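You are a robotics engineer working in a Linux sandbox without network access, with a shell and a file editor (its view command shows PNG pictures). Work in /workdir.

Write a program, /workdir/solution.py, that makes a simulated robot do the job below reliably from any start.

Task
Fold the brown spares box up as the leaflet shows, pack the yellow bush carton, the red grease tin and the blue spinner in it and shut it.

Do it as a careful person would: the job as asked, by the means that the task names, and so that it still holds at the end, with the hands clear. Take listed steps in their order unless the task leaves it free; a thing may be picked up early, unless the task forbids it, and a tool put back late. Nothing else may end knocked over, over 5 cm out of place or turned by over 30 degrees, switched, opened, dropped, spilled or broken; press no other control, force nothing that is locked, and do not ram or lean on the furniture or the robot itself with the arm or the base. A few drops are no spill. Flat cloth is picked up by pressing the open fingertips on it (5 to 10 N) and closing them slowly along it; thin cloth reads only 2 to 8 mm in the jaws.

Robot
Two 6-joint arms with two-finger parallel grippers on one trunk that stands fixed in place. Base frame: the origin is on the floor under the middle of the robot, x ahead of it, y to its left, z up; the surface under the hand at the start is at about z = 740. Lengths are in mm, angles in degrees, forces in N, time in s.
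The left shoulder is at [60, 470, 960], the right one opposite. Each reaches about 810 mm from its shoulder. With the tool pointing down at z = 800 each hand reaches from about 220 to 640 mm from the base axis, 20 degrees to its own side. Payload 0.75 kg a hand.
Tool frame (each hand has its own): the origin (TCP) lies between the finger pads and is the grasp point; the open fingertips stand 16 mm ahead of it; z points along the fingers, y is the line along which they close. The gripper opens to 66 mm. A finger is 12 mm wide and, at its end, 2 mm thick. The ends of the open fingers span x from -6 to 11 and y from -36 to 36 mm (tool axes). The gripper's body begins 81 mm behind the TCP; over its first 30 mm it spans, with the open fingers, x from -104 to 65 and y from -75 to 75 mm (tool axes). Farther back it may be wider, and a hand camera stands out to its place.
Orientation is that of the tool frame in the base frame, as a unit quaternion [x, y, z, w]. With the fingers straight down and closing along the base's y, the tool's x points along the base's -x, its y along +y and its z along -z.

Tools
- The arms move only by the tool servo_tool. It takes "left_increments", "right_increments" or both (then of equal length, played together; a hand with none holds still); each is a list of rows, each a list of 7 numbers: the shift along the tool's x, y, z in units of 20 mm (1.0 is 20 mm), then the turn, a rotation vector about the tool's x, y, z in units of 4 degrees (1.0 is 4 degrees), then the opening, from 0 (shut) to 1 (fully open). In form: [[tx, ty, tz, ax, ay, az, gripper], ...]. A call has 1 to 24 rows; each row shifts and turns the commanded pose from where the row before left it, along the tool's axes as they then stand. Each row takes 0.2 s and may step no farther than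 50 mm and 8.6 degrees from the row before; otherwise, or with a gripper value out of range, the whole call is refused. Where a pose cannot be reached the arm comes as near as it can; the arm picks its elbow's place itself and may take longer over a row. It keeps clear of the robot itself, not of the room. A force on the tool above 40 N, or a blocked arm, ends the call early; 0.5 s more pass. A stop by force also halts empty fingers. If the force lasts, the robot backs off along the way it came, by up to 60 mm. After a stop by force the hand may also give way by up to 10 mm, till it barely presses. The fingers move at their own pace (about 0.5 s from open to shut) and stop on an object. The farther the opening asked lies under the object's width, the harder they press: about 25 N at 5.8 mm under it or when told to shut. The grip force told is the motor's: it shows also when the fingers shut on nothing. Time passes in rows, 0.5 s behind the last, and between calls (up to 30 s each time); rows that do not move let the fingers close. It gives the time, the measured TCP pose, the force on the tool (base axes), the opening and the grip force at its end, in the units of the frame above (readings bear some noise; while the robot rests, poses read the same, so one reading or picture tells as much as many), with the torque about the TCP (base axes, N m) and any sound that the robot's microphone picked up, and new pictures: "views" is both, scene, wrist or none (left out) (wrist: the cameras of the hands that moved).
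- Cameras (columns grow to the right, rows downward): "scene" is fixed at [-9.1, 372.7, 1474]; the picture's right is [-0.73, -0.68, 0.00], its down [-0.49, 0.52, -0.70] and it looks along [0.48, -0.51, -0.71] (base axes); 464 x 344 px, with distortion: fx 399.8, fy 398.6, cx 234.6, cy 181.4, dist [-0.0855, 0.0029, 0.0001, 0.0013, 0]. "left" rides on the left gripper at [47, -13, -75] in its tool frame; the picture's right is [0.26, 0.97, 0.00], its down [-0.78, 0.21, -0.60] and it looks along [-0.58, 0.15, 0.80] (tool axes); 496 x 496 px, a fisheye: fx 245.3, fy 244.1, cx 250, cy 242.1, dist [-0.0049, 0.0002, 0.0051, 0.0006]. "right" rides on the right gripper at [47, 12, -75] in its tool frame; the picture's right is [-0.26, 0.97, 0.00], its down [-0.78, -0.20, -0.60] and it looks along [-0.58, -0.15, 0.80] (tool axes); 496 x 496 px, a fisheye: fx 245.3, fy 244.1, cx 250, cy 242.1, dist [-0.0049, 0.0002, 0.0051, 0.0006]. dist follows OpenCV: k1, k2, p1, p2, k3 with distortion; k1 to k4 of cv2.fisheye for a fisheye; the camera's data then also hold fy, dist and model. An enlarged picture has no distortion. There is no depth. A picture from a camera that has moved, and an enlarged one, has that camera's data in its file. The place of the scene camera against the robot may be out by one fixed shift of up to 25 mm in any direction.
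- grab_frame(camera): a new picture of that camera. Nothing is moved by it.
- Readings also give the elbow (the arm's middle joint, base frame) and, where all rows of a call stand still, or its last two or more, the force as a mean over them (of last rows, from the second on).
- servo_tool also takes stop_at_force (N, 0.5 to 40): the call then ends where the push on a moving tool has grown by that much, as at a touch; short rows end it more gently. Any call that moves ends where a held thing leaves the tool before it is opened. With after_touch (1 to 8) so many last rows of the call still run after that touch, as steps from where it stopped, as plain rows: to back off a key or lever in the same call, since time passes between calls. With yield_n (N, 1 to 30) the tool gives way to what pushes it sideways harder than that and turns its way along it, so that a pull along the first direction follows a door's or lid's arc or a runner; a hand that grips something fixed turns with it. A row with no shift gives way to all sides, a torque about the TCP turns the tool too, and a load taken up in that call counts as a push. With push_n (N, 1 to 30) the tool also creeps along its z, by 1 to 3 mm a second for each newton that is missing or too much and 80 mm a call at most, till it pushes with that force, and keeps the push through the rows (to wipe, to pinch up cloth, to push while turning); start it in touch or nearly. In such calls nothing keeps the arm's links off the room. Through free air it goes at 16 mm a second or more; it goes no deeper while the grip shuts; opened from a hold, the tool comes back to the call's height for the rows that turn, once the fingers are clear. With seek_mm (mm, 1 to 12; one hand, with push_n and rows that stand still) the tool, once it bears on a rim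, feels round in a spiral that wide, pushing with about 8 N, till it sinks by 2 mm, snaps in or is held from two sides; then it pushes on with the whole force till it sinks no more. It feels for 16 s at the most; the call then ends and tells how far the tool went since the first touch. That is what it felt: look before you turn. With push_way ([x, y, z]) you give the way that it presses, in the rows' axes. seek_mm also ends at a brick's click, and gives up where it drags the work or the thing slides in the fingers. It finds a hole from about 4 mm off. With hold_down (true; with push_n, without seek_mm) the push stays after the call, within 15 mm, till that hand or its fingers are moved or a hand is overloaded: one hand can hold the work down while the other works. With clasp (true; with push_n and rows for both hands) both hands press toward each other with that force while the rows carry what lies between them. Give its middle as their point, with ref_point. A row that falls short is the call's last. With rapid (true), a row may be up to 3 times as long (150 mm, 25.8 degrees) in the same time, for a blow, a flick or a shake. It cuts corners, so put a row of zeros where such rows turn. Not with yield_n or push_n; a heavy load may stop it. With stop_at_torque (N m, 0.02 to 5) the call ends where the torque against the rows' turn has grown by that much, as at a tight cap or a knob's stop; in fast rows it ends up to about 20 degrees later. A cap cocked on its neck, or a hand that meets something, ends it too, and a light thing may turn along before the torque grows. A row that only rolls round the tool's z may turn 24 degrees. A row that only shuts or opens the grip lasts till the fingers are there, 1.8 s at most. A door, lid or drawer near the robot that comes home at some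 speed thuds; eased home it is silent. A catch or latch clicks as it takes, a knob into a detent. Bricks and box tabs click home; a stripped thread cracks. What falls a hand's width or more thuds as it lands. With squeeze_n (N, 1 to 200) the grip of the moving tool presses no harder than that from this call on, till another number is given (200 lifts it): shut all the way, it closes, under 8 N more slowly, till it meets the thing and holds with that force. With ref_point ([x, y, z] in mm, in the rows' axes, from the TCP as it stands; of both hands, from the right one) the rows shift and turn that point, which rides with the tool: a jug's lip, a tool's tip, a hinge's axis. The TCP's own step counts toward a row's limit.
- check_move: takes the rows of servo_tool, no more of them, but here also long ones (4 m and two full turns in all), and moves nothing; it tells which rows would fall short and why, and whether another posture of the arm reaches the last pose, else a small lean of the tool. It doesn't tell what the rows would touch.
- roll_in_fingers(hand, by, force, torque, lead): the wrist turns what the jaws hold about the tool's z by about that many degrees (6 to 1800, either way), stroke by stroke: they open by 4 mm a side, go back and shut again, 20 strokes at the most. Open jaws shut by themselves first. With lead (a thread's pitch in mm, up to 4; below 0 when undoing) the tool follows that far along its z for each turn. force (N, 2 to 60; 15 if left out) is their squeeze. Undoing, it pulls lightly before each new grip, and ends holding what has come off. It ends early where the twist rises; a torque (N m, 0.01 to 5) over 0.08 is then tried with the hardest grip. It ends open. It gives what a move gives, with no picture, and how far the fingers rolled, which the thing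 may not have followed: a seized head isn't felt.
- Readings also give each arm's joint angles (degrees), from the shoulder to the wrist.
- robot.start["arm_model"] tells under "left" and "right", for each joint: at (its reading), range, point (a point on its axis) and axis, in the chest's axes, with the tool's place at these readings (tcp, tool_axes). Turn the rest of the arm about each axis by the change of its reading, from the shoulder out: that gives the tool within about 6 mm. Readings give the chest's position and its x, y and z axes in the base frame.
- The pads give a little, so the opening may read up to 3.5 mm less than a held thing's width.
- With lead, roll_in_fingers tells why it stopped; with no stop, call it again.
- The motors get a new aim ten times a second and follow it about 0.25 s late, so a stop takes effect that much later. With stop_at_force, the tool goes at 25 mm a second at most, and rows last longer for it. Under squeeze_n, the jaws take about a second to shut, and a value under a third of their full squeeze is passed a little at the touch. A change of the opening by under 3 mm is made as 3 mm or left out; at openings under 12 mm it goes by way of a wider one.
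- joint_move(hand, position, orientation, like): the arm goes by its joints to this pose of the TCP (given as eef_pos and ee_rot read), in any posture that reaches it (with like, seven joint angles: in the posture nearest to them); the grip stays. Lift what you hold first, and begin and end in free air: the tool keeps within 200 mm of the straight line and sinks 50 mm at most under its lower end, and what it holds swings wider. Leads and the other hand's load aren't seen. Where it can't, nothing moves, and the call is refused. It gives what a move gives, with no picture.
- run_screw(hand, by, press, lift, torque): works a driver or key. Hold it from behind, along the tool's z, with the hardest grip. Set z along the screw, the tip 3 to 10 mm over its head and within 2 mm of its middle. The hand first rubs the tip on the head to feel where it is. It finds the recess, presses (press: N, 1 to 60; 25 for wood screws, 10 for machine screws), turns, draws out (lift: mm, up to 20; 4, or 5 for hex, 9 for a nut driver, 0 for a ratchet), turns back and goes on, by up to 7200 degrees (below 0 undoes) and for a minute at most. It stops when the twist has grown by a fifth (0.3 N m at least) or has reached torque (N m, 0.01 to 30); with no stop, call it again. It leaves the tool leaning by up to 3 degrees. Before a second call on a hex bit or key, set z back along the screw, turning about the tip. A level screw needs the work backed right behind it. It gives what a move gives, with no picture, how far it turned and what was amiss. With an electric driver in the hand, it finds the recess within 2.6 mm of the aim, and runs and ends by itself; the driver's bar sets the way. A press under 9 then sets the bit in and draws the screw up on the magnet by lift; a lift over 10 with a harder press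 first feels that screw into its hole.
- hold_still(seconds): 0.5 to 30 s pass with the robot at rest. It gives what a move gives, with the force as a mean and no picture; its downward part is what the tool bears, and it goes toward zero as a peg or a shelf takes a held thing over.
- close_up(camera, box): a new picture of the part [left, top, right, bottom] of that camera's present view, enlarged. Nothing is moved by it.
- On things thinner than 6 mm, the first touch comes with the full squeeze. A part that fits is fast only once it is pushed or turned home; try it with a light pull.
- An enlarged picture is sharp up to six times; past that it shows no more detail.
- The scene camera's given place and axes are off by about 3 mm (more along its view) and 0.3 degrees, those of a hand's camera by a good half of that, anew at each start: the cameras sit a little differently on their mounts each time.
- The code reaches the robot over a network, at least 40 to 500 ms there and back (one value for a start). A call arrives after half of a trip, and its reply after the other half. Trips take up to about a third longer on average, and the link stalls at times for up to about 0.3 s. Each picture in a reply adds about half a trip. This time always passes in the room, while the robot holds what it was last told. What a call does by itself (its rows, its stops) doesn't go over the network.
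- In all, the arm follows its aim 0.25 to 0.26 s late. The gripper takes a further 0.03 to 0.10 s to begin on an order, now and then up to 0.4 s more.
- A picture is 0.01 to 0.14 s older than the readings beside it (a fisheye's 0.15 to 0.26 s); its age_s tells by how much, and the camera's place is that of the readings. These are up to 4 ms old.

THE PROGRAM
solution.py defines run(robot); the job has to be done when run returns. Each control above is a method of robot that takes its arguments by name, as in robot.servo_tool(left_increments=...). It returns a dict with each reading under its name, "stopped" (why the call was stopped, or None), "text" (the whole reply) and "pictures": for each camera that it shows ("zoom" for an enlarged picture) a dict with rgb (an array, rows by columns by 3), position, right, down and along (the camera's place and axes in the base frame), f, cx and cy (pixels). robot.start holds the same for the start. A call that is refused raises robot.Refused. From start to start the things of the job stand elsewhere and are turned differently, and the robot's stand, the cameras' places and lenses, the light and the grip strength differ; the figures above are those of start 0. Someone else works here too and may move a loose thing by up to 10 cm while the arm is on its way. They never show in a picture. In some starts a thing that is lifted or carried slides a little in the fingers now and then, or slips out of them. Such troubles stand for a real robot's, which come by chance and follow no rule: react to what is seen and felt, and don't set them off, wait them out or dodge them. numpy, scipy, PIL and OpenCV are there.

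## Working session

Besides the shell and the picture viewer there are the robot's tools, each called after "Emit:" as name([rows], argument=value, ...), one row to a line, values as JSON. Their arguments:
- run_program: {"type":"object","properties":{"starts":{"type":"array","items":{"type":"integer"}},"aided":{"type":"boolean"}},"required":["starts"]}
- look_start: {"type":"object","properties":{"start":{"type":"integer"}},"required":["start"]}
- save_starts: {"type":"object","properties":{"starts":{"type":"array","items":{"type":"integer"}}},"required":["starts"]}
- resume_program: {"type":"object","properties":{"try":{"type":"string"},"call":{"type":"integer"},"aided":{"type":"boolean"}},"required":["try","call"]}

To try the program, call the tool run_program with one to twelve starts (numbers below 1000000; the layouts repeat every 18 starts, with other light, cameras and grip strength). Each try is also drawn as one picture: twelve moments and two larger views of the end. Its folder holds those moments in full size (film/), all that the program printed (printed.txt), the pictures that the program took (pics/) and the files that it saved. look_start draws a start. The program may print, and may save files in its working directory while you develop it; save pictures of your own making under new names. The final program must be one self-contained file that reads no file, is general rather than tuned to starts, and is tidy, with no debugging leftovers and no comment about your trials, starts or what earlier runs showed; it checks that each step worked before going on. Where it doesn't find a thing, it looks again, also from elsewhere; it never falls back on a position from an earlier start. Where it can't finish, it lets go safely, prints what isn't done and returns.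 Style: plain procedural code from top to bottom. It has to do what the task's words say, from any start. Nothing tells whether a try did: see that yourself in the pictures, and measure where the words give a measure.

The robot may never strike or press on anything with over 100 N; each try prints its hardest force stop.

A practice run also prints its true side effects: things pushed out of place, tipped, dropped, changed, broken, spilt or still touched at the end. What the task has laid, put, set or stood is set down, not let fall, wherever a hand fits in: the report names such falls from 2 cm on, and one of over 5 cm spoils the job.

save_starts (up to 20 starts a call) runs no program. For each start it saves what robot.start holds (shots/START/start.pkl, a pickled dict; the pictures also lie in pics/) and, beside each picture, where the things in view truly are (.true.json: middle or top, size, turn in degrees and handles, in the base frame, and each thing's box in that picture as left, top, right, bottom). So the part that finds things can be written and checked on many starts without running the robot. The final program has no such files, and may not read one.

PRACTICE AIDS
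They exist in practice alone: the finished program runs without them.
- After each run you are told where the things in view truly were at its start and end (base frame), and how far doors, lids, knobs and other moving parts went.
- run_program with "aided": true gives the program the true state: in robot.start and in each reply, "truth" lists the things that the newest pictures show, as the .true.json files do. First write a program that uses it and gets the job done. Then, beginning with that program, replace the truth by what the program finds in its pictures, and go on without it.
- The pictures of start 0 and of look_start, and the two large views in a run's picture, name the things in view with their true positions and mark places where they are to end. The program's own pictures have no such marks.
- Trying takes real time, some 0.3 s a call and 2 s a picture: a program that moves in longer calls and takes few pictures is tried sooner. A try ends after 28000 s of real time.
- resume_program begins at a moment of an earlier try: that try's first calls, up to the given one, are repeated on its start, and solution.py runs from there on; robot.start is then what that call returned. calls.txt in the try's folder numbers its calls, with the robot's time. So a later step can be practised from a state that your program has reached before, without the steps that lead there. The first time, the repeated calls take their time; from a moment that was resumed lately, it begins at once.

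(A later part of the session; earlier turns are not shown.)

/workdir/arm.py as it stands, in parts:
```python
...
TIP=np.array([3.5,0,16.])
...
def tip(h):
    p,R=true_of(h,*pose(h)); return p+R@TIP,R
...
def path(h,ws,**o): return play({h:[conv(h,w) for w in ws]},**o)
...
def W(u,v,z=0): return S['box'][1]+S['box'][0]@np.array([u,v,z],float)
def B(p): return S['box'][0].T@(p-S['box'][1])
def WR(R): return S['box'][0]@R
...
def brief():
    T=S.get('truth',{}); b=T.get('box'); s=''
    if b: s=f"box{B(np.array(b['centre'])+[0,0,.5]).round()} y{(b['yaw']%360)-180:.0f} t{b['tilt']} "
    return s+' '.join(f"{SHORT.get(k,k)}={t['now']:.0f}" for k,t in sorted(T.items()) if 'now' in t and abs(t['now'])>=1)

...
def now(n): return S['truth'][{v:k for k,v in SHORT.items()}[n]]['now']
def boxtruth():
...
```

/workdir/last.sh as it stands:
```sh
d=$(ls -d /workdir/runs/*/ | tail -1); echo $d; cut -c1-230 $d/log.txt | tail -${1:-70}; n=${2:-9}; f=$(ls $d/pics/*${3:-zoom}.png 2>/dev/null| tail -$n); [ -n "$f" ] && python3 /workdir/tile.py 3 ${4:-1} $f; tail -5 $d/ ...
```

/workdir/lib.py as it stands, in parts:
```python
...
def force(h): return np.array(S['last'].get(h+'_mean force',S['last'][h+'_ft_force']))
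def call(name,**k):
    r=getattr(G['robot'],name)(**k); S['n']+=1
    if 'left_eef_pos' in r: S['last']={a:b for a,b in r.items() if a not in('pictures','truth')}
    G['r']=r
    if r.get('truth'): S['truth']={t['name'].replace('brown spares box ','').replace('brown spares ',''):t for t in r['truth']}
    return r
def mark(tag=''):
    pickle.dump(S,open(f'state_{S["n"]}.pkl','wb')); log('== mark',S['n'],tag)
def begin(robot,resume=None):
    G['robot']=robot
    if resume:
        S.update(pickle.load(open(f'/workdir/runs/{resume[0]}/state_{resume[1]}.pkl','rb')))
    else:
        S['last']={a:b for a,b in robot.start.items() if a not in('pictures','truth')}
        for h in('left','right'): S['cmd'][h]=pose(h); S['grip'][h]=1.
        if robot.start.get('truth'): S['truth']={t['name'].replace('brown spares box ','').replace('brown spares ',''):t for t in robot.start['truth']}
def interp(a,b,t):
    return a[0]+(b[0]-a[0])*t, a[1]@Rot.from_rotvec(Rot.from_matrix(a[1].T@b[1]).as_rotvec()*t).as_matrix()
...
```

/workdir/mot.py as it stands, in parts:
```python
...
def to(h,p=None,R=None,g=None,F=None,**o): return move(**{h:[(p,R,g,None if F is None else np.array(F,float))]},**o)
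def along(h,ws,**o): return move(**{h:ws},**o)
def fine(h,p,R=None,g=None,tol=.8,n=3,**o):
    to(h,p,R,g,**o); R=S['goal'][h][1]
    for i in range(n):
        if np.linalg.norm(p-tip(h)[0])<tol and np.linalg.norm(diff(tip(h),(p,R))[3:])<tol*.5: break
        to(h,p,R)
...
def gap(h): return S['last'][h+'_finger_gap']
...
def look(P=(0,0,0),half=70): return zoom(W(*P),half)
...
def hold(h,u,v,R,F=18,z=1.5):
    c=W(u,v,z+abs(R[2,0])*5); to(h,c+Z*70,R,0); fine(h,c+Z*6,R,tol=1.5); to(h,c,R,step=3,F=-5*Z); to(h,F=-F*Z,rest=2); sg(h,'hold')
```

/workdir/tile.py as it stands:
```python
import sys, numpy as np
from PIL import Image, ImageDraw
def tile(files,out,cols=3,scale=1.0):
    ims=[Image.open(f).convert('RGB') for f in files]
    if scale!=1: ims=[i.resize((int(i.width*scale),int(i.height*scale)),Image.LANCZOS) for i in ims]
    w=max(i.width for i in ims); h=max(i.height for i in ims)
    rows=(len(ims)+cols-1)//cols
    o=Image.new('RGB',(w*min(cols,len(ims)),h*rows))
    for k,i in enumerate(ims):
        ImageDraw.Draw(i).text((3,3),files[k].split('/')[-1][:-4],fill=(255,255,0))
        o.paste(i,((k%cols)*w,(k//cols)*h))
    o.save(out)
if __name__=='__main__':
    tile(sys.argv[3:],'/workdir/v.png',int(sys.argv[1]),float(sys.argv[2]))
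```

```bash
cd /workdir; ./last.sh 70 3 | cut -c1-170
```

```text
/workdir/runs/017_start11/
32 over r [-121.    -0.5    7.9] err [-0.3 -0.5  0.4] [0.3 0.2 0.3] F [2. 1. 4.] g 29.0 0.1 | box[-0.  0.  0.] y0 t0 
33 down r [-121.1   -2.1    3.1] err [-0.3 -2.1  0.6] [-0.2  0.2  0.2] F [-4. -7. 10.] g 29.3 0.9 | box[-0.  0.  0.] y0 t0 
     pad [-135.5   -2.1    0.6]
34 push r [-118.1   -1.7    3.3] err [3.  0.4 0.2] [ 0.1 -1.   0.7] F [-11.  -8.  12.] g 30.5 4.0 | box[-0.  0.  0.] y0 t0 
     pad [-133.    -1.9    0.4]
35 push r [-118.    -1.6    3.2] err [ 0.1  0.1 -0.1] [-0.  0.  0.] F [-10.  -8.  11.] g 30.5 4.6 | box[-0.  0.  0.] y0 t0 
     pad [-132.9   -1.8    0.3]
35  l [30.6 47.   5.1] err [ 0.1  0.  -0.3] [ 0.6 -1.1 -1. ] F [-4.  4. 18.] g 0.0 20.1 | box[-0.  0.  0.] y0 t0 
36 up r [-117.4   -1.5   11. ] err [-0.6  0.  -2.8] [-0.4 -0.   1. ] F [ -9.  -2. -12.] g 30.6 4.7 | box[-0.  0.  0.] y0 t0 sN=9
     pad [-132.4   -1.8    8.4]
37 up r [-97.6  -3.3  32. ] err [15.7 -1.8  8. ] [ 1.2 -1.2 -0.8] F [ 0.  1. -8.] g 29.0 0.0 | box[1. 0. 0.] y0 t0 
     pad [-111.9   -3.1   29.2]
38 up r [-100.9   -3.4   36.8] err [ 6.9 -1.8  3.6] [ 0.2 -0.2 -0.6] F [-1. -0. -8.] g 29.0 0.0 | box[1. 0. 0.] y0 t0 
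     pad [-115.2   -3.2   34.2]
38  l [30.7 47.   5.2] err [ 0.2  0.  -0.2] [ 0.6 -1.1 -1.2] F [-2.  3. 17.] g 0.0 20.4 | box[1. 0. 0.] y0 t0 
== mark 40 
41 arc r [-96.6  -1.4  35.4] err [ 1.6 -1.4  1.8] [ 0.4  0.2 -0.4] F [-6. -7.  2.] g 29.0 0.0 | box[1. 0. 0.] y0 t0 
     pad [-110.9   -1.3   33. ]
42 arc r [-80.3  -3.   34.3] err [ 2.7 -3.   0. ] [-0.1 -0.   0.1] F [-6. -8.  2.] g 29.0 0.0 | box[1. 0. 0.] y0 t0 
     pad [-94.8  -3.   33. ]
43 arc r [-64.9  -3.4  33.4] err [ 3.1 -3.4 -0.6] [ 0.1 -0.3  0.1] F [-7. -6.  3.] g 29.0 0.1 | box[1. 0. 0.] y0 t0 
     pad [-79.4  -3.4  33.3]
44 arc r [-55.7  -2.3  33.9] err [ 4.3 -2.3  2.2] [ 0.3 -0.7 -0. ] F [-8. -8.  2.] g 29.0 0.0 | box[1. 0. 0.] y0 t0 
     pad [-70.2  -2.3  35. ]
45 arc r [-48.1  -1.2  31.1] err [ 4.1 -1.2  2.7] [ 0.4 -0.6  0.4] F [-10.  -9.   3.] g 29.0 0.1 | box[1. 0. 0.] y0 t0 
     pad [-62.4  -1.4  33.5]
45  l [30.8 47.   5.3] err [ 0.3  0.  -0.1] [ 0.6 -0.9 -0.7] F [-2.  1. 17.] g 0.0 21.0 | box[1. 0. 0.] y0 t0 
== mark 46 
47 back r [-67.8  -0.   37.2] err [0.3 1.2 3.1] [ 0.3  0.3 -0.2] F [10. 10. -5.] g 29.0 0.1 | box[1. 0. 0.] y0 t0 
48 off r [-67.   -2.6  74.9] err [ 1.2 -1.3  3.8] [ 0.1 -0.2  0.2] F [ 0.  0. -8.] g 29.0 0.0 | box[1. 0. 0.] y0 t0 
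== mark 49 
```

```bash
cd /workdir; cat > solution.py <<'E'
import sys; sys.path.insert(0,'/workdir')
from mot import *
def run(robot):
    begin(robot,('016_start11',30))
    h='right'; out=WR(-X); ax=np.cross(out,Z); root=W(-81.5,0,0)
    for tilt,pitch,Fn,Fd in((10,0,10,3),(0,0,10,3),(-5,0,10,3),(17,0,10,3),(10,0,6,3),(10,0,15,3),(10,0,15,10),(10,12,15,10),(0,12,10,3)):
        R=rot(ax,-tilt)@WR(rot(X,pitch)@rot(Z,90)@DOWN); y=R[:,1]*np.sign(R[:,1]@out)
        g=30; c=root+out*53.5-y*g/2+Z*(-1.5+abs(R[2,0])*5+.3)
        pad=lambda:B(tip(h)[0]+tip(h)[1][:,1]*np.sign(R[:,1]@out)*gap(h)/2)
        s=f'{tilt} {pitch} {Fn} {Fd}:'
        def note():
            nonlocal s; p=pad(); s+=f" [{p[0]:.1f} {p[2]:.1f} f{S['last']['right_gripper_force']:.1f} e{50.8*np.sin(np.radians(now('sN'))):.1f}]"
        to(h,c+Z*12+out*3,R,g,F=0*Z); fine(h,c+Z*4,R); to(h,c,R,F=-Fd*Z,step=2)
        to(h,F=-Fd*Z-Fn*out,rest=2); to(h,F=-Fd*Z-Fn*out,rest=1); note()
        e=tip(h)[0]+y*g/2
        P=lambda a:root+rot(ax,a)@(e-root)-y*g/2
        for A in((2,4,6),(9,12),(15,18)):
            along(h,[(P(a),R,None,-rot(ax,a)@out*Fn+rot(ax,a)@Z*1) for a in A]); note()
            if now('sN')<1: break
        else:
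            call('hold_still',seconds=3); note()
        log(s); to(h,c+Z*25+out*10,R,F=0*Z)
E
```

```text
(no output)
```

Emit:
resume_program(try="016_start11", call=30, aided=true)

```text
start 11: the program ran to its end; ended at 232 s after 102 calls; force stops 0; side effects: spares box is still touched; picture: runs/018_start11/film.png
truly, at the start (base frame, mm): brown spares box middle [402.0, -103.0, 749.0], turned -180.0 degrees; yellow bush carton middle [435.0, 186.0, 758.0], turned -17.0 degrees; brown spares box inside top [402.0, -105.0, 751.0], turned -180.0 degrees; red grease tin middle [329.0, 254.0, 755.0], turned -84.0 degrees; blue spinner middle [360.0, 171.0, 758.0], turned -111.0 degrees; brown spares box right side middle [295.0, -103.0, 749.0], turned to -0.0 degrees (shut 90.0, open 0.0); black work board middle [402.0, -150.0, 744.0], turned -90.0 degrees; brown spares box right front ear middle [295.0, 9.0, 749.0], turned to -0.0 degrees (shut 90.0, open 0.0); brown spares box front wall middle [402.0, 9.0, 749.0], turned to -0.0 degrees (shut 90.0, open 0.0); brown spares box right back ear middle [295.0, -215.0, 749.0], turned to 0.0 degrees (shut 90.0, open 0.0); brown spares box back wall middle [402.0, -216.0, 749.0], turned to -0.0 degrees (shut 90.0, open 0.0); brown spares box wall top middle [402.0, 38.0, 749.0], turned to 0.0 degrees (shut 90.0, open 0.0); brown spares box left side middle [509.0, -103.0, 749.0], turned to -0.0 degrees (shut 90.0, open 0.0); brown spares box inner wall middle [402.0, 66.0, 749.0], turned to 0.0 degrees (shut 90.0, open 0.0); brown spares box left front ear middle [509.0, 9.0, 749.0], turned to -0.0 degrees (shut 90.0, open 0.0); purple plug middle [493.0, 341.0, 746.0], turned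 90.0 degrees
truly, at the end (base frame, mm): brown spares box middle [425.0, -100.0, 749.0], turned -176.0 degrees; yellow bush carton middle [436.0, 186.0, 758.0], turned -17.0 degrees; brown spares box inside top [425.0, -101.0, 751.0], turned -176.0 degrees; red grease tin middle [330.0, 255.0, 755.0], turned -83.0 degrees; blue spinner middle [360.0, 171.0, 758.0], turned -111.0 degrees; brown spares box right side middle [318.0, -107.0, 752.0], turned to 5.3 degrees (shut 90.0, open 0.0); brown spares box front wall middle [417.0, 12.0, 749.0], turned to 0.0 degrees (shut 90.0, open 0.0); brown spares box wall top middle [415.0, 41.0, 749.0], turned to -0.0 degrees (shut 90.0, open 0.0); brown spares box left side middle [532.0, -92.0, 749.0], turned to 0.0 degrees (shut 90.0, open 0.0); brown spares box left front ear middle [524.0, 20.0, 749.0], turned to 0.0 degrees (shut 90.0, open 0.0); black work board middle [403.0, -150.0, 744.0], turned -90.0 degrees; brown spares box inner wall middle [413.0, 70.0, 749.0], turned to -0.0 degrees (shut 90.0, open 0.0); brown spares box right front ear middle [310.0, 5.0, 752.0], turned to 0.0 degrees (shut 90.0, open 0.0); brown spares box right back ear middle [326.0, -218.0, 752.0], turned to 0.0 degrees (shut 90.0, open 0.0); brown spares box back wall middle [432.0, -212.0, 749.0], turned to 0.0 degrees (shut 90.0, open 0.0); brown spares box left back ear middle [539.0, -204.0, 749.0], turned to 0.0 degrees (shut 90.0, open 0.0)
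truly, parts that move: brown spares box right side turns from 90 (shut) to 0 (open) degrees: -0 at the start, -0 to 20.2 on the way, 5.3 at the end; brown spares box right front ear turns from 90 (shut) to 0 (open) degrees: -0 at the start, -0 to -0 on the way, 0 at the end; brown spares box front wall turns from 90 (shut) to 0 (open) degrees: -0 at the start, -0 to -0 on the way, 0 at the end; brown spares box right back ear turns from 90 (shut) to 0 (open) degrees: 0 at the start, 0 to 0 on the way, 0 at the end; brown spares box back wall turns from 90 (shut) to 0 (open) degrees: -0 at the start, -0 to -0 on the way, 0 at the end; brown spares box wall top turns from 90 (shut) to 0 (open) degrees: 0 at the start, 0 to 0 on the way, -0 at the end; brown spares box left side turns from 90 (shut) to 0 (open) degrees: -0 at the start, -0 to -0 on the way, 0 at the end; brown spares box inner wall turns from 90 (shut) to 0 (open) degrees: 0 at the start, 0 to 0 on the way, -0 at the end
```

```bash
cd /workdir; ./last.sh 70 3 | cut -c1-170
```

```text
/workdir/runs/018_start11/
10 0 10 3: [-133.0 -0.7 f4.8 e0.0] [-132.6 3.4 f4.8 e4.1] [-104.4 16.4 f0.1 e0.0]
0 0 10 3: [-129.1 0.6 f1.5 e-0.0] [-103.4 10.0 f0.1 e0.0]
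-5 0 10 3: [-131.2 2.8 f0.0 e-0.0] [-100.7 12.5 f0.1 e0.0]
17 0 10 3: [-128.4 -0.5 f3.3 e-0.0] [-128.3 2.8 f4.4 e3.3] [-127.2 9.1 f5.2 e9.3] [-100.3 22.6 f0.2 e0.0]
10 0 6 3: [-127.6 -0.4 f1.7 e-0.0] [-127.3 3.3 f3.9 e3.7] [-126.4 9.3 f3.8 e9.9] [-108.6 20.5 f0.0 e0.0]
10 0 15 3: [-126.9 -0.7 f6.7 e0.1] [-119.8 3.3 f5.9 e3.8] [-118.7 8.7 f5.0 e9.3] [-117.3 13.7 f4.7 e14.3] [-116.5 15.2 f5.6 e15.7]
10 0 15 10: [-118.2 -0.6 f3.9 e3.3] [-112.8 3.0 f5.7 e7.2] [-110.2 8.7 f5.2 e13.1] [-107.8 11.9 f5.1 e16.3] [-107.2 13.4 f5.8 e17.5]
10 12 15 10: [-134.4 0.2 f3.9 e4.0] [-105.1 12.6 f0.0 e4.8] [-104.9 15.5 f0.1 e4.8] [-104.5 20.2 f0.0 e4.8] [-103.7 21.4 f0.0 e4.8]
0 12 10 3: [-126.2 2.2 f0.2 e-0.0] [-105.2 12.0 f0.2 e4.7] [-103.3 15.7 f0.1 e4.7] [-102.5 18.9 f0.1 e4.7] [-101.7 20.1 f0.0 e4.7]
```

```bash
cd /workdir; cat > solution.py <<'E'
import sys; sys.path.insert(0,'/workdir')
from mot import *
def run(robot):
    begin(robot,('015_start11',53)); boxtruth(); S['load']={'left':np.zeros(3),'right':np.zeros(3)}
    hold('left',40,55,WR(rot(X,-40)@rot(Z,-90)@DOWN),22); mark()
    h='right'; out=WR(-X); ax=np.cross(out,Z); root=W(-81.5,-10,0); g=30
    R0=WR(rot(X,12)@rot(Z,90)@DOWN); sgn=np.sign(R0[:,1]@out)
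    def at(u,z,lean): R=rot(ax,lean)@R0; return root+out*u+Z*z-R[:,1]*sgn*g/2,R,g
    def pol(a,r,lean): s,c=np.sin(np.radians(a)),np.cos(np.radians(a)); return at(r*c+1.5*s,r*s-1.5*c,lean)
    def note(t=''):
        p=B(tip(h)[0]+tip(h)[1][:,1]*sgn*gap(h)/2); log(S['n'],t,'pad',p,'f',S['last']['right_gripper_force'],'gap',gap(h),force(h),now('sN'),brief())
    along(h,[at(56,60,-17),at(54,10,-17)]); fine(h,*at(54,8,-17)); note()
    for w in(at(46,10,-17),at(42,16,-17),at(36,22,-15),at(26,27,-10),at(16,30,-5)):
        along(h,[w],step=4); note()
    for a in(75,90,105,120,135):
        along(h,[pol(b,36,min(b-80,35)) for b in np.arange(a-15,a+1,5)],step=4); note('fold')
        if a==105: call('hold_still',seconds=10); note('held')
        along(h,[pol(b,36,min(b-80,35)) for b in np.arange(a,max(a-55,35),-8)],step=6); note('   rest')
    look(); mark()
E
```

```text
(no output)
```

Emit:
resume_program(try="015_start11", call=53, aided=true)

```text
start 11: the program ran to its end; ended at 194 s after 29 calls; force stops 0; side effects: spares box is still touched; spares box right side is still touched; picture: runs/019_start11/film.png
truly, at the start (base frame, mm): brown spares box middle [402.0, -103.0, 749.0], turned -180.0 degrees; yellow bush carton middle [435.0, 186.0, 758.0], turned -17.0 degrees; brown spares box inside top [402.0, -105.0, 751.0], turned -180.0 degrees; red grease tin middle [329.0, 254.0, 755.0], turned -84.0 degrees; blue spinner middle [360.0, 171.0, 758.0], turned -111.0 degrees; brown spares box right side middle [295.0, -103.0, 749.0], turned to -0.0 degrees (shut 90.0, open 0.0); black work board middle [402.0, -150.0, 744.0], turned -90.0 degrees; brown spares box right front ear middle [295.0, 9.0, 749.0], turned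 to -0.0 degrees (shut 90.0, open 0.0); brown spares box front wall middle [402.0, 9.0, 749.0], turned to -0.0 degrees (shut 90.0, open 0.0); brown spares box right back ear middle [295.0, -215.0, 749.0], turned to 0.0 degrees (shut 90.0, open 0.0); brown spares box back wall middle [402.0, -216.0, 749.0], turned to -0.0 degrees (shut 90.0, open 0.0); brown spares box wall top middle [402.0, 38.0, 749.0], turned to 0.0 degrees (shut 90.0, open 0.0); brown spares box left side middle [509.0, -103.0, 749.0], turned to -0.0 degrees (shut 90.0, open 0.0); brown spares box inner wall middle [402.0, 66.0, 749.0], turned to 0.0 degrees (shut 90.0, open 0.0); brown spares box left front ear middle [509.0, 9.0, 749.0], turned to -0.0 degrees (shut 90.0, open 0.0); purple plug middle [493.0, 341.0, 746.0], turned 90.0 degrees
truly, at the end (base frame, mm): brown spares box middle [416.0, -92.0, 749.0], turned -180.0 degrees; yellow bush carton middle [436.0, 187.0, 758.0], turned -17.0 degrees; brown spares box inside top [416.0, -94.0, 751.0], turned -180.0 degrees; red grease tin middle [329.0, 255.0, 755.0], turned -83.0 degrees; blue spinner middle [360.0, 171.0, 758.0], turned -111.0 degrees; brown spares box right side middle [330.0, -93.0, 775.0], turned to 80.9 degrees (shut 90.0, open 0.0); brown spares box front wall middle [415.0, 20.0, 750.0], turned to 0.2 degrees (shut 90.0, open 0.0); brown spares box left front ear middle [522.0, 21.0, 749.0], turned to 0.0 degrees (shut 90.0, open 0.0); brown spares box wall top middle [415.0, 49.0, 750.0], turned to 0.0 degrees (shut 90.0, open 0.0); brown spares box left side middle [523.0, -92.0, 749.0], turned to 0.0 degrees (shut 90.0, open 0.0); black work board middle [403.0, -149.0, 744.0], turned -90.0 degrees; brown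 spares box right back ear middle [331.0, -205.0, 775.0], turned to 0.3 degrees (shut 90.0, open 0.0); brown spares box inner wall middle [415.0, 77.0, 750.0], turned to -0.0 degrees (shut 90.0, open 0.0); brown spares box right front ear middle [330.0, 20.0, 775.0], turned to 0.0 degrees (shut 90.0, open 0.0); brown spares box back wall middle [417.0, -205.0, 749.0], turned to 0.0 degrees (shut 90.0, open 0.0); brown spares box left back ear middle [524.0, -204.0, 749.0], turned to 0.0 degrees (shut 90.0, open 0.0)
truly, parts that move: brown spares box right side turns from 90 (shut) to 0 (open) degrees: -0 at the start, -0 to 109.7 on the way, 80.9 at the end; brown spares box right front ear turns from 90 (shut) to 0 (open) degrees: -0 at the start, -0 to -0 on the way, 0 at the end; brown spares box front wall turns from 90 (shut) to 0 (open) degrees: -0 at the start, -0 to 0.2 on the way, 0.2 at the end; brown spares box right back ear turns from 90 (shut) to 0 (open) degrees: 0 at the start, 0 to 0.3 on the way, 0.3 at the end; brown spares box back wall turns from 90 (shut) to 0 (open) degrees: -0 at the start, -0 to 0.1 on the way, 0 at the end; brown spares box wall top turns from 90 (shut) to 0 (open) degrees: 0 at the start, 0 to 0 on the way, 0 at the end; brown spares box left side turns from 90 (shut) to 0 (open) degrees: -0 at the start, -0 to -0 on the way, 0 at the end; brown spares box inner wall turns from 90 (shut) to 0 (open) degrees: 0 at the start, 0 to 0 on the way, -0 at the end
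```

```bash
cd /workdir; ./last.sh 70 3 | cut -c1-170
```

```text
/workdir/runs/019_start11/
60 hold l [41.1 54.6  5.6] err [ 0.2 -0.  -0.4] [ 1.  -2.  -1.1] F [ 5. -6. 15.] g 0.0 18.4 | box[1. 0. 0.] y0 t0 sN=19
== mark 60 
65  pad [-135.4   -8.    10.8] f 0.1 gap 30.0 [ 2.   1.  -8.3] 18.6 box[1. 0. 0.] y0 t0 sN=19
66  pad [-129.6  -10.8   10.5] f 0.5 gap 30.2 [-5.8 -8.   3.2] 18.6 box[1. 0. 0.] y0 t0 sN=19
67  pad [-127.1   -9.5   16.3] f 2.2 gap 30.6 [-3.3 -1.8 -8.5] 25.7 box[1. 0. 0.] y0 t0 sN=26
68  pad [-123.9   -9.3   22.3] f 2.0 gap 30.8 [-4.6 -0.2 -9.7] 33.7 box[1. 0. 0.] y0 t0 sN=34
69  pad [-121.4   -8.5   25.5] f 4.5 gap 31.8 [-15.2 -12.6   5.2] 39.0 box[1. 0. 0.] y0 t0 sN=39
70  pad [-104.9   -3.8   32.1] f 2.6 gap 31.0 [-10.6  -7.4   3.4] 62.6 box[1. 0. 0.] y0 t0 sN=63
71 fold pad [-103.6   -6.7   34.1] f 1.7 gap 30.7 [-10.9  -7.5   0.8] 64.7 box[1. 0. 0.] y0 t0 sN=65
72    rest pad [-111.6  -10.2   23.9] f 0.5 gap 30.2 [-0.2  1.6  4.5] 43.4 box[1. 0. 0.] y0 t0 sN=43
73 fold pad [-90.4  -9.6  35.5] f 1.9 gap 30.7 [-11.8  -9.7   2.5] 83.6 box[1. 0. 0.] y0 t0 sN=84
74    rest pad [-110.4   -9.8   23.9] f 0.8 gap 30.1 [1.6 2.1 1.8] 44.0 box[1. 0. 0.] y0 t0 sN=44
75 fold pad [-85.   -7.7  36.2] f 1.0 gap 30.5 [-17.5 -12.6   6.1] 94.5 box[1. 1. 0.] y0 t0 sN=94
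76 held pad [-84.2  -6.9  36.3] f 1.9 gap 30.6 [-14.7 -10.3   4.8] 94.6 box[2. 1. 0.] y0 t0 sN=95
77    rest pad [-103.    -9.2   32.3] f 0.3 gap 30.2 [ 3.9  8.9 -5.8] 59.7 box[2. 1. 0.] y0 t0 sN=60
78 fold pad [-84.6  -0.4  33.9] f 2.2 gap 30.9 [-19.   -9.3   5.6] 96.9 box[4. 3. 0.] y0 t0 sN=97
79    rest pad [-95.7  -8.9  35.9] f 0.4 gap 30.2 [ 7.   9.5 -6.2] 69.7 box[4. 3. 0.] y0 t0 sN=70
80 fold pad [-73.6  -2.7  27.8] f 1.6 gap 30.7 [-20.9 -11.1   4.7] 109.7 box[6. 5. 0.] y0 t0 sN=110
81    rest pad [-87.4  -9.2  37.9] f 0.7 gap 30.2 [ 9.  10.1 -6.4] 80.9 box[6. 5. 0.] y0 t0 sN=81
== mark 82 
```

View /workdir/runs/019_start11/film.png

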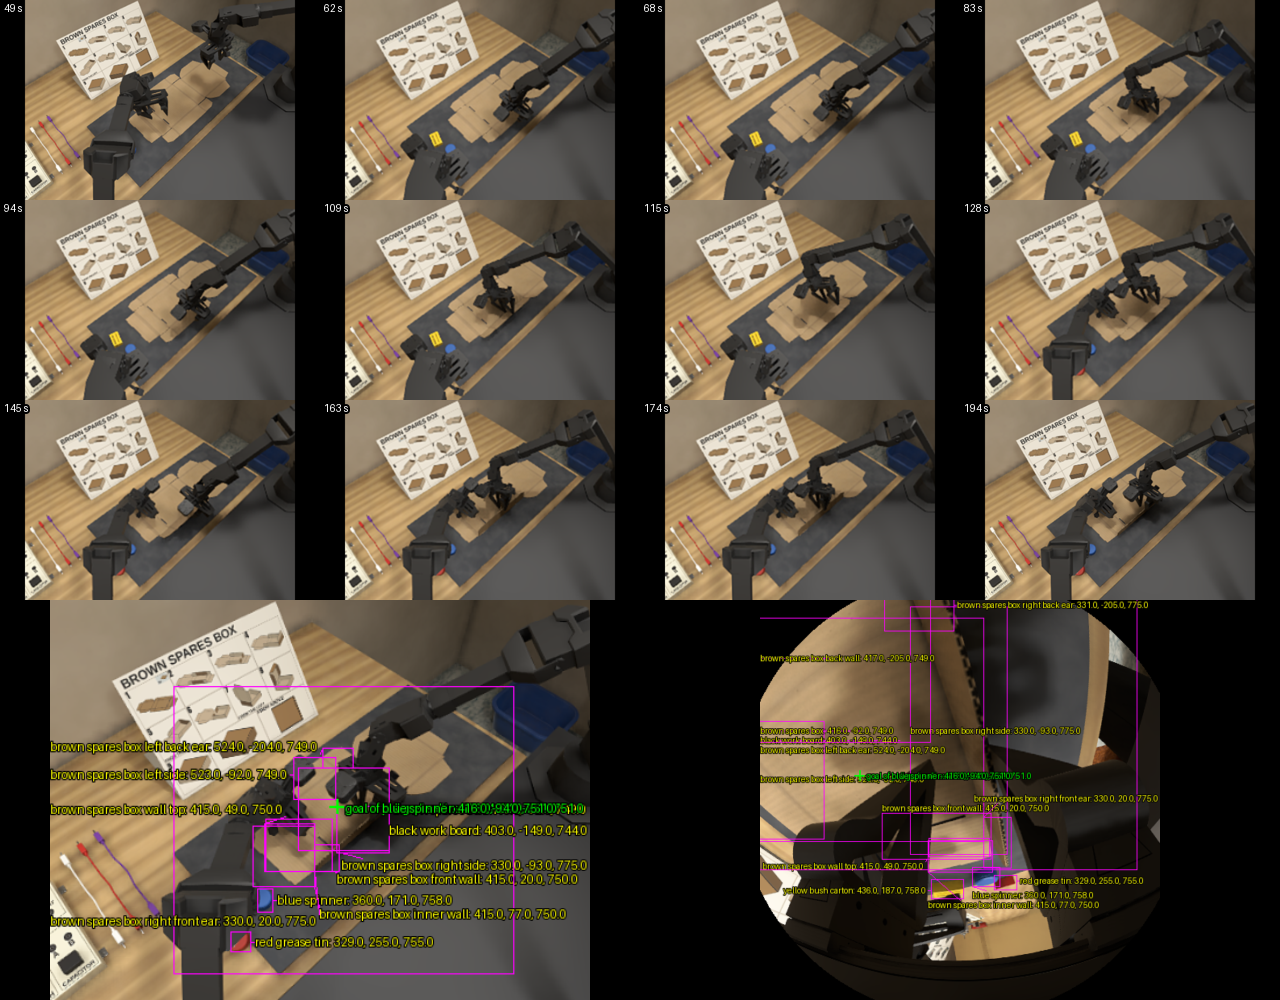

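```bash
cd /workdir; cat >> mot.py <<'E'
def _grid(x,y,z,s=12): return np.array(np.meshgrid(*[np.linspace(a,b,int((b-a)/s)+2) for a,b in(x,y,z)])).reshape(3,-1).T
BODY=np.vstack([_grid((-30,30),(-75,75),(-125,-81)),_grid((-112,0),(-25,25),(-150,-84)),_grid((30,65),(-35,35),(-130,-70)),_grid((-35,35),(-35,35),(-230,-125))])
def cloud(t,R,g):
    f=[[x*np.interp(b,[0,62,97],[5,31,31])+3.5*(b<10),s*(g/2+y),16-b] for b in range(0,97,6) for x in(-1,0,1) for s in(-1,1) for y in(b*.087,min(2+b*.45,26))]
    return t-R@TIP+np.vstack([f,BODY])@R.T
def clearance(dense):
    from scipy.spatial import cKDTree
    n=len(next(iter(dense.values()))); m=1e9; lo=1e9; plat=1e9
    for i in range(n):
        c={h:cloud(*(dense[h][i][:3] if h in dense else(*tip(h),gap(h)))) for h in('left','right')}
        m=min(m,cKDTree(c['left']).query(c['right'])[0].min())
        for h in dense:
            b=c[h][-len(BODY):]; lo=min(lo,b[:,2].min()-748); plat=min(plat,np.r_[999,b[b[:,2]<840,0]].min())
    if m<22 or lo<12 or plat<205: log(f'   !! hands {m:.0f} low {lo:.0f} platform-x {plat:.0f}')
E
python3 - <<'E'
s=open('/workdir/mot.py').read()
s=s.replace("    out={}\n","    out={}; clearance(dense)\n")
open('/workdir/mot.py','w').write(s)
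E
cat > solution.py <<'E'
import sys; sys.path.insert(0,'/workdir')
from mot import *
def run(robot):
    begin(robot,('019_start11',60))
    h='right'; out=WR(-X); ax=np.cross(out,Z); root=W(-81.5,-25,0); g=30
    R0=WR(rot(X,12)@rot(Z,-90)@DOWN); sgn=np.sign(R0[:,1]@out)
    def at(u,z,lean): R=rot(ax,lean)@R0; return root+out*u+Z*z-R[:,1]*sgn*g/2,R,g
    def pol(a,r,lean): s,c=np.sin(np.radians(a)),np.cos(np.radians(a)); return at(r*c+1.5*s,r*s-1.5*c,lean)
    def note(t=''):
        p=B(tip(h)[0]+tip(h)[1][:,1]*sgn*gap(h)/2); log(S['n'],t,'pad',p,'f',S['last']['right_gripper_force'],'gap',gap(h),force(h),now('sN'),brief())
    along(h,[(W(-120,-100,120),DOWN,30),at(56,100,-10)]);along(h,[at(56,60,-10),at(54,10,-10)]); fine(h,*at(54,8,-10)); note()
    along(h,[at(46,10,-12),at(42,16,-12),at(36,22,-12),at(26,27,-10),at(16,30,-5)],step=4); note()
    for a,t in((70,0),(90,0),(90,20),(110,0),(125,0),(125,20),(140,0)):
        along(h,[pol(b,38,np.clip(b-95,-8,32)) for b in np.linspace(now('sN'),a,8)],step=4); note('fold')
        if t: call('hold_still',seconds=t); note('held')
        p,R=tip(h); to(h,p-R[:,2]*0+R[:,1]*sgn*12+Z*0,g=54,step=5); note('   open'); p,R=tip(h); to(h,p+Z*45+out*15); note('   rest')
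        call('hold_still',seconds=5); note('   rest+5')
        b=now('sN'); along(h,[at(50.8*np.cos(np.radians(b))+8,65,-8),at(50.8*np.cos(np.radians(b))+8,50.8*np.sin(np.radians(b))-12,-8)])
    look(); mark()
E
```

```text
(no output)
```

Emit:
resume_program(try="019_start11", call=60, aided=true)

```text
start 11: the program ran to its end; ended at 306 s after 46 calls; force stops 0; side effects: spares box is still touched; picture: runs/020_start11/film.png
truly, at the start (base frame, mm): brown spares box middle [402.0, -103.0, 749.0], turned -180.0 degrees; yellow bush carton middle [435.0, 186.0, 758.0], turned -17.0 degrees; brown spares box inside top [402.0, -105.0, 751.0], turned -180.0 degrees; red grease tin middle [329.0, 254.0, 755.0], turned -84.0 degrees; blue spinner middle [360.0, 171.0, 758.0], turned -111.0 degrees; brown spares box right side middle [295.0, -103.0, 749.0], turned to -0.0 degrees (shut 90.0, open 0.0); black work board middle [402.0, -150.0, 744.0], turned -90.0 degrees; brown spares box right front ear middle [295.0, 9.0, 749.0], turned to -0.0 degrees (shut 90.0, open 0.0); brown spares box front wall middle [402.0, 9.0, 749.0], turned to -0.0 degrees (shut 90.0, open 0.0); brown spares box right back ear middle [295.0, -215.0, 749.0], turned to 0.0 degrees (shut 90.0, open 0.0); brown spares box back wall middle [402.0, -216.0, 749.0], turned to -0.0 degrees (shut 90.0, open 0.0); brown spares box wall top middle [402.0, 38.0, 749.0], turned to 0.0 degrees (shut 90.0, open 0.0); brown spares box left side middle [509.0, -103.0, 749.0], turned to -0.0 degrees (shut 90.0, open 0.0); brown spares box inner wall middle [402.0, 66.0, 749.0], turned to 0.0 degrees (shut 90.0, open 0.0); brown spares box left front ear middle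 [509.0, 9.0, 749.0], turned to -0.0 degrees (shut 90.0, open 0.0); purple plug middle [493.0, 341.0, 746.0], turned 90.0 degrees
truly, at the end (base frame, mm): brown spares box middle [413.0, -95.0, 749.0], turned -180.0 degrees; yellow bush carton middle [436.0, 187.0, 758.0], turned -17.0 degrees; brown spares box inside top [413.0, -96.0, 751.0], turned -180.0 degrees; red grease tin middle [330.0, 256.0, 755.0], turned -83.0 degrees; blue spinner middle [360.0, 171.0, 758.0], turned -111.0 degrees; brown spares box right side middle [324.0, -95.0, 774.0], turned to 73.0 degrees (shut 90.0, open 0.0); brown spares box front wall middle [412.0, 18.0, 749.0], turned to 0.2 degrees (shut 90.0, open 0.0); brown spares box right back ear middle [324.0, -207.0, 774.0], turned to 0.3 degrees (shut 90.0, open 0.0); brown spares box left front ear middle [519.0, 18.0, 749.0], turned to 0.0 degrees (shut 90.0, open 0.0); brown spares box wall top middle [412.0, 46.0, 750.0], turned to 0.0 degrees (shut 90.0, open 0.0); brown spares box left side middle [520.0, -94.0, 749.0], turned to 0.0 degrees (shut 90.0, open 0.0); black work board middle [403.0, -149.0, 744.0], turned -90.0 degrees; brown spares box inner wall middle [412.0, 75.0, 750.0], turned to -0.0 degrees (shut 90.0, open 0.0); brown spares box back wall middle [413.0, -207.0, 749.0], turned to 0.0 degrees (shut 90.0, open 0.0); brown spares box right front ear middle [323.0, 17.0, 774.0], turned to -0.0 degrees (shut 90.0, open 0.0); brown spares box left back ear middle [520.0, -206.0, 749.0], turned to 0.0 degrees (shut 90.0, open 0.0)
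truly, parts that move: brown spares box right side turns from 90 (shut) to 0 (open) degrees: -0 at the start, -0 to 131 on the way, 73 at the end; brown spares box right front ear turns from 90 (shut) to 0 (open) degrees: -0 at the start, -0 to -0 on the way, -0 at the end; brown spares box front wall turns from 90 (shut) to 0 (open) degrees: -0 at the start, -0 to 0.2 on the way, 0.2 at the end; brown spares box right back ear turns from 90 (shut) to 0 (open) degrees: 0 at the start, 0 to 0.3 on the way, 0.3 at the end; brown spares box back wall turns from 90 (shut) to 0 (open) degrees: -0 at the start, -0 to 0.1 on the way, 0 at the end; brown spares box wall top turns from 90 (shut) to 0 (open) degrees: 0 at the start, 0 to 0 on the way, 0 at the end; brown spares box left side turns from 90 (shut) to 0 (open) degrees: -0 at the start, -0 to -0 on the way, 0 at the end; brown spares box inner wall turns from 90 (shut) to 0 (open) degrees: 0 at the start, 0 to 0 on the way, -0 at the end
```

```bash
cd /workdir; ./last.sh 70 3 | cut -c1-170
```

```text
/workdir/runs/020_start11/
   !! hands 3 low 130 platform-x 999
   !! hands 88 low 82 platform-x 200
   !! hands 92 low 80 platform-x 199
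   !! hands 92 low 80 platform-x 199
   !! hands 92 low 80 platform-x 199
   !! hands 92 low 80 platform-x 199
67  pad [-135.1  -24.7   10.3] f 0.2 gap 29.0 [-2.3 -2.   2.8] 18.4 box[1. 0. 0.] y0 t0 sN=18
   !! hands 56 low 82 platform-x 202
68  pad [-119.8  -23.4   27.4] f 5.5 gap 31.2 [-18.7 -14.    6.4] 42.3 box[1. 0. 0.] y0 t0 sN=42
69 fold pad [-112.9  -22.7   33.4] f 3.7 gap 30.5 [-9.9 -2.7 -2.2] 52.3 box[1. 1. 0.] y0 t0 sN=52
70    open pad [-134.9  -24.    33. ] f 0.0 gap 53.7 [ 6.9  8.  -5.4] 24.1 box[1. 1. 0.] y0 t0 sN=24
71    rest pad [-150.2  -24.8   80.9] f 0.1 gap 53.7 [ 0.6  1.6 -7. ] 24.1 box[1. 1. 0.] y0 t0 sN=24
72    rest+5 pad [-149.8  -23.8   82.4] f 0.0 gap 53.7 [ 0.7  1.  -6.7] 24.1 box[1. 1. 0.] y0 t0 sN=24
   !! hands 85 low 82 platform-x 203
74 fold pad [-92.4 -24.1  37.8] f 1.4 gap 30.4 [-10.1  -7.3   1.1] 77.9 box[1. 1. 0.] y0 t0 sN=78
75    open pad [-116.9  -24.6   39. ] f 0.2 gap 53.5 [ 8.   8.5 -5. ] 37.8 box[1. 1. 0.] y0 t0 sN=38
76    rest pad [-131.9  -25.3   88.1] f 0.1 gap 53.5 [-0.1  1.4 -6.9] 37.8 box[1. 1. 0.] y0 t0 sN=38
77    rest+5 pad [-131.6  -24.5   90. ] f 0.1 gap 53.5 [ 1.9  2.2 -6.4] 37.8 box[1. 1. 0.] y0 t0 sN=38
79 fold pad [-92.1 -24.1  38.1] f 1.8 gap 30.2 [-11.   -7.9   3.4] 78.2 box[1. 1. 0.] y0 t0 sN=78
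80 held pad [-89.7 -23.4  38.3] f 1.8 gap 30.1 [-7.3 -5.8  2.6] 80.4 box[2. 1. 0.] y0 t0 sN=80
81    open pad [-114.5  -22.9   39.4] f 0.0 gap 53.6 [ 5.7  8.1 -6. ] 51.2 box[2. 1. 0.] y0 t0 sN=51
82    rest pad [-130.6  -22.5   88.6] f 0.1 gap 53.5 [ 0.9  0.9 -8.1] 46.1 box[2. 1. 0.] y0 t0 sN=46
83    rest+5 pad [-130.   -21.3   90.1] f 0.1 gap 53.5 [ 1.5  1.6 -6.3] 46.1 box[2. 1. 0.] y0 t0 sN=46
   !! hands 21 low 99 platform-x 999
85 fold pad [-76.2 -23.8  38. ] f 1.4 gap 30.2 [-12.6  -9.    3. ] 100.8 box[2. 2. 0.] y0 t0 sN=101
   !! hands 19 low 101 platform-x 999
86    open pad [-100.5  -21.9   48.5] f 0.1 gap 53.8 [11.   7.7 -5.6] 51.9 box[2. 2. 0.] y0 t0 sN=52
87    rest pad [-117.7  -22.8   97.3] f 0.1 gap 53.8 [ 8.6  8.7 -3.8] 51.7 box[2. 2. 0.] y0 t0 sN=52
88    rest+5 pad [-118.4  -23.3   98.1] f 0.1 gap 53.8 [ 7.5  7.3 -4.7] 51.7 box[2. 2. 0.] y0 t0 sN=52
   !! hands 21 low 65 platform-x 404
90 fold pad [-66.2 -24.2  36. ] f 1.4 gap 30.2 [-13.8  -9.4   4.4] 115.7 box[2. 2. 0.] y0 t0 sN=116
   !! hands 20 low 70 platform-x 399
91    open pad [-88.1 -21.9  52.3] f 0.0 gap 54.1 [12.2  9.7 -5.8] 59.3 box[2. 2. 0.] y0 t0 sN=59
   !! hands 13 low 102 platform-x 999
92    rest pad [-104.1  -22.2  102.7] f 0.1 gap 54.1 [10.9  9.3 -4.5] 59.1 box[2. 2. 0.] y0 t0 sN=59
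93    rest+5 pad [-104.7  -22.8  103.6] f 0.2 gap 54.1 [ 9.   7.6 -5.2] 59.1 box[2. 2. 0.] y0 t0 sN=59
   !! hands 21 low 65 platform-x 404
95 fold pad [-65.4 -24.1  35.1] f 2.0 gap 30.7 [-13.8  -9.9   3.7] 116.8 box[2. 2. 0.] y0 t0 sN=117
96 held pad [-64.  -23.7  34.6] f 0.9 gap 30.6 [-8.8 -6.1  3.4] 118.2 box[2. 2. 0.] y0 t0 sN=118
   !! hands 20 low 69 platform-x 399
97    open pad [-84.1 -21.4  50.4] f 0.0 gap 54.3 [11.3  7.2 -6.3] 87.8 box[2. 2. 0.] y0 t0 sN=88
   !! hands 12 low 100 platform-x 999
98    rest pad [-97.7 -20.5  98.5] f 0.0 gap 54.2 [10.5  8.  -5.4] 69.7 box[2. 2. 0.] y0 t0 sN=70
99    rest+5 pad [-98.4 -20.9  99.4] f 0.1 gap 54.2 [ 9.1  7.3 -4.9] 69.7 box[2. 2. 0.] y0 t0 sN=70
   !! hands 21 low 109 platform-x 999
   !! hands 21 low 54 platform-x 394
101 fold pad [-56.9 -24.5  29.6] f 1.7 gap 30.9 [-12.4  -8.3   6.4] 131.0 box[3. 2. 0.] y0 t0 sN=131
   !! hands 21 low 60 platform-x 400
102    open pad [-78.5 -22.7  46.2] f 0.5 gap 54.3 [12.   9.6 -6.1] 97.3 box[3. 2. 0.] y0 t0 sN=97
   !! hands 12 low 92 platform-x 458
103    rest pad [-93.4 -20.5  94.4] f 0.0 gap 54.2 [10.6  7.8 -6.4] 73.0 box[3. 2. 0.] y0 t0 sN=73
104    rest+5 pad [-94.2 -20.8  95.4] f 0.1 gap 54.2 [ 9.3  7.1 -5.1] 73.0 box[3. 2. 0.] y0 t0 sN=73
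   !! hands 13 low 110 platform-x 999
== mark 106 
```

```bash
cd /workdir; cat > solution.py <<'E'
import sys,time; sys.path.insert(0,'/workdir')
from mot import *
def run(robot):
    begin(robot,('020_start11',106)); G['quiet']=1
    h='right'; out=WR(-X); ax=np.cross(out,Z); root=W(-81.5+3,-45,0); g=30
    R0=WR(rot(X,15)@rot(Z,-90)@DOWN); sgn=np.sign(R0[:,1]@out)
    def at(u,z,lean): R=rot(ax,lean)@R0; return root+out*u+Z*z-R[:,1]*sgn*g/2,R,g
    def pol(a,r,lean): s,c=np.sin(np.radians(a)),np.cos(np.radians(a)); return at(r*c+1.5*s,r*s-1.5*c,lean)
    def note(t=''):
        p=B(tip(h)[0]+tip(h)[1][:,1]*sgn*gap(h)/2); log(S['n'],t,'pad',p,'f',S['last']['right_gripper_force'],'gap',gap(h),force(h),now('sN'),brief())
    for a,t in((138,1),(138,1),(138,2),(138,4),(138,8)):
        along(h,[pol(b,38,np.clip(b-95,-8,32)) for b in np.linspace(now('sN'),a,8)],step=4); note('fold')
        t0=time.time()
        for i in range(t): call('hold_still',seconds=30)
        note(f'held {time.time()-t0:.0f}')
        along(h,[pol(b,40,np.clip(b-95,-8,32)) for b in np.linspace(a,75,8)],step=6); note('   rest')
    p,R=tip(h); to(h,p+Z*50); note('off'); call('hold_still',seconds=30);note('off');call('hold_still',seconds=30);note('off')
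    look(); mark()
E
sed -i "s/    if m<22 or lo<12 or plat<205: log/    if (m<15 or lo<12 or plat<195) and not G.get('quiet'): log/" mot.py
```

```text
(no output)
```

Emit:
resume_program(try="020_start11", call=106, aided=true)

```text
start 11: the program ran to its end; ended at 910 s after 30 calls; force stops 0; side effects: spares box is still touched; picture: runs/021_start11/film.png
truly, at the start (base frame, mm): brown spares box middle [402.0, -103.0, 749.0], turned -180.0 degrees; yellow bush carton middle [435.0, 186.0, 758.0], turned -17.0 degrees; brown spares box inside top [402.0, -105.0, 751.0], turned -180.0 degrees; red grease tin middle [329.0, 254.0, 755.0], turned -84.0 degrees; blue spinner middle [360.0, 171.0, 758.0], turned -111.0 degrees; brown spares box right side middle [295.0, -103.0, 749.0], turned to -0.0 degrees (shut 90.0, open 0.0); black work board middle [402.0, -150.0, 744.0], turned -90.0 degrees; brown spares box right front ear middle [295.0, 9.0, 749.0], turned to -0.0 degrees (shut 90.0, open 0.0); brown spares box front wall middle [402.0, 9.0, 749.0], turned to -0.0 degrees (shut 90.0, open 0.0); brown spares box right back ear middle [295.0, -215.0, 749.0], turned to 0.0 degrees (shut 90.0, open 0.0); brown spares box back wall middle [402.0, -216.0, 749.0], turned to -0.0 degrees (shut 90.0, open 0.0); brown spares box wall top middle [402.0, 38.0, 749.0], turned to 0.0 degrees (shut 90.0, open 0.0); brown spares box left side middle [509.0, -103.0, 749.0], turned to -0.0 degrees (shut 90.0, open 0.0); brown spares box inner wall middle [402.0, 66.0, 749.0], turned to 0.0 degrees (shut 90.0, open 0.0); brown spares box left front ear middle [509.0, 9.0, 749.0], turned to -0.0 degrees (shut 90.0, open 0.0); purple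 plug middle [493.0, 341.0, 746.0], turned 90.0 degrees
truly, at the end (base frame, mm): brown spares box middle [416.0, -93.0, 749.0], turned -179.0 degrees; brown spares box inside top [416.0, -95.0, 751.0], turned -179.0 degrees; red grease tin middle [330.0, 259.0, 754.0], turned -80.0 degrees; blue spinner middle [360.0, 171.0, 758.0], turned -111.0 degrees; brown spares box front wall middle [414.0, 19.0, 749.0], turned to 0.1 degrees (shut 90.0, open 0.0); brown spares box left front ear middle [521.0, 21.0, 749.0], turned to 0.1 degrees (shut 90.0, open 0.0); brown spares box wall top middle [413.0, 48.0, 750.0], turned to -0.0 degrees (shut 90.0, open 0.0); brown spares box left side middle [524.0, -91.0, 749.0], turned to 0.1 degrees (shut 90.0, open 0.0); brown spares box right side middle [330.0, -95.0, 775.0], turned to 79.5 degrees (shut 90.0, open 0.0); brown spares box right back ear middle [333.0, -207.0, 774.0], turned to -0.1 degrees (shut 90.0, open 0.0); brown spares box inner wall middle [413.0, 76.0, 750.0], turned to -0.0 degrees (shut 90.0, open 0.0); black work board middle [404.0, -149.0, 744.0], turned -90.0 degrees; brown spares box right front ear middle [328.0, 17.0, 774.0], turned to -0.2 degrees (shut 90.0, open 0.0); brown spares box back wall middle [419.0, -206.0, 749.0], turned to 0.0 degrees (shut 90.0, open 0.0); brown spares box left back ear middle [526.0, -203.0, 749.0], turned to 0.0 degrees (shut 90.0, open 0.0); brown spares box right lid wing middle [325.0, -318.0, 749.0], turned to 0.0 degrees (shut 90.0, open 0.0)
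truly, parts that move: brown spares box right side turns from 90 (shut) to 0 (open) degrees: -0 at the start, -0 to 133.6 on the way, 79.5 at the end; brown spares box right front ear turns from 90 (shut) to 0 (open) degrees: -0 at the start, -0.2 to -0 on the way, -0.2 at the end; brown spares box front wall turns from 90 (shut) to 0 (open) degrees: -0 at the start, -0 to 0.2 on the way, 0.1 at the end; brown spares box right back ear turns from 90 (shut) to 0 (open) degrees: 0 at the start, -0.1 to 0.3 on the way, -0.1 at the end; brown spares box back wall turns from 90 (shut) to 0 (open) degrees: -0 at the start, -0 to 0.1 on the way, 0 at the end; brown spares box wall top turns from 90 (shut) to 0 (open) degrees: 0 at the start, 0 to 0 on the way, -0 at the end; brown spares box left side turns from 90 (shut) to 0 (open) degrees: -0 at the start, -0 to 0.1 on the way, 0.1 at the end; brown spares box inner wall turns from 90 (shut) to 0 (open) degrees: 0 at the start, 0 to 0 on the way, -0 at the end
```

```bash
cd /workdir; ./last.sh 70 3 | cut -c1-170
```

```text
/workdir/runs/021_start11/
107 fold pad [-55.4 -42.9  30.7] f 1.3 gap 30.2 [-12.1  -5.9   6.6] 130.9 box[3. 2. 0.] y0 t0 sN=131
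108 held 75 pad [-54.  -42.9  29.8] f 1.2 gap 30.2 [-6.4 -2.7  4.8] 132.8 box[3. 2. 0.] y0 t0 sN=133
109    rest pad [-90.  -44.2  41.5] f 0.0 gap 29.6 [ 7.4  7.8 -5.4] 78.9 box[3. 2. 0.] y0 t0 sN=79
110 fold pad [-56.4 -42.7  31.4] f 1.3 gap 30.2 [-9.6 -5.3  5.9] 129.0 box[3. 2. 0.] y0 t0 sN=129
111 held 41 pad [-54.4 -42.7  30.4] f 1.3 gap 30.2 [-6.2 -2.8  4.4] 131.2 box[4. 3. 0.] y0 t0 sN=131
112    rest pad [-89.8 -44.5  41.5] f 0.1 gap 29.6 [ 7.3  6.8 -5.1] 78.9 box[4. 3. 0.] y1 t0 sN=79
113 fold pad [-53.7 -42.8  30.5] f 1.7 gap 30.2 [-12.2  -6.3   5.6] 131.6 box[4. 3. 0.] y1 t0 sN=132
115 held 94 pad [-52.3 -42.9  29.4] f 1.3 gap 30.2 [-2.1 -0.6  3.9] 133.6 box[4. 3. 0.] y1 t0 sN=134
116    rest pad [-90.2 -43.4  42.4] f 0.2 gap 29.6 [ 7.6  7.  -4.9] 79.5 box[4. 3. 0.] y1 t0 sN=80
117 fold pad [-54.5 -43.9  30.9] f 1.4 gap 30.2 [-11.7  -6.6   4.8] 129.6 box[4. 3. 0.] y1 t0 sN=130
121 held 206 pad [-52.7 -43.6  29.8] f 1.0 gap 30.1 [-1.  -0.   3.5] 131.7 box[5. 3. 0.] y1 t0 sN=132
122    rest pad [-89.7 -44.7  42.3] f 0.0 gap 29.6 [ 6.9  7.3 -5.6] 79.5 box[5. 3. 0.] y1 t0 sN=80
123 fold pad [-54.1 -43.5  31.3] f 1.0 gap 30.2 [-11.8  -6.    5.4] 128.3 box[5. 3. 0.] y1 t0 sN=128
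131 held 356 pad [-52.1 -43.6  29.3] f 0.6 gap 30.1 [-0.8  0.   3.2] 130.7 box[6. 4. 0.] y1 t0 sN=131
132    rest pad [-89.8 -44.4  42.8] f 0.2 gap 29.6 [ 6.6  7.3 -5.4] 79.5 box[6. 4. 0.] y1 t0 sN=80
133 off pad [-88.5 -44.6  95.3] f 0.1 gap 29.6 [ 0.5  0.9 -7.7] 79.5 box[6. 4. 0.] y1 t0 sN=80
134 off pad [-86.5 -41.8 100.9] f 0.1 gap 29.6 [ 1.7  1.4 -4.3] 79.5 box[6. 4. 0.] y1 t0 sN=80
135 off pad [-86.4 -41.5 102.6] f 0.0 gap 29.6 [ 1.2  1.3 -1.6] 79.5 box[6. 4. 0.] y1 t0 sN=80
== mark 136 
```

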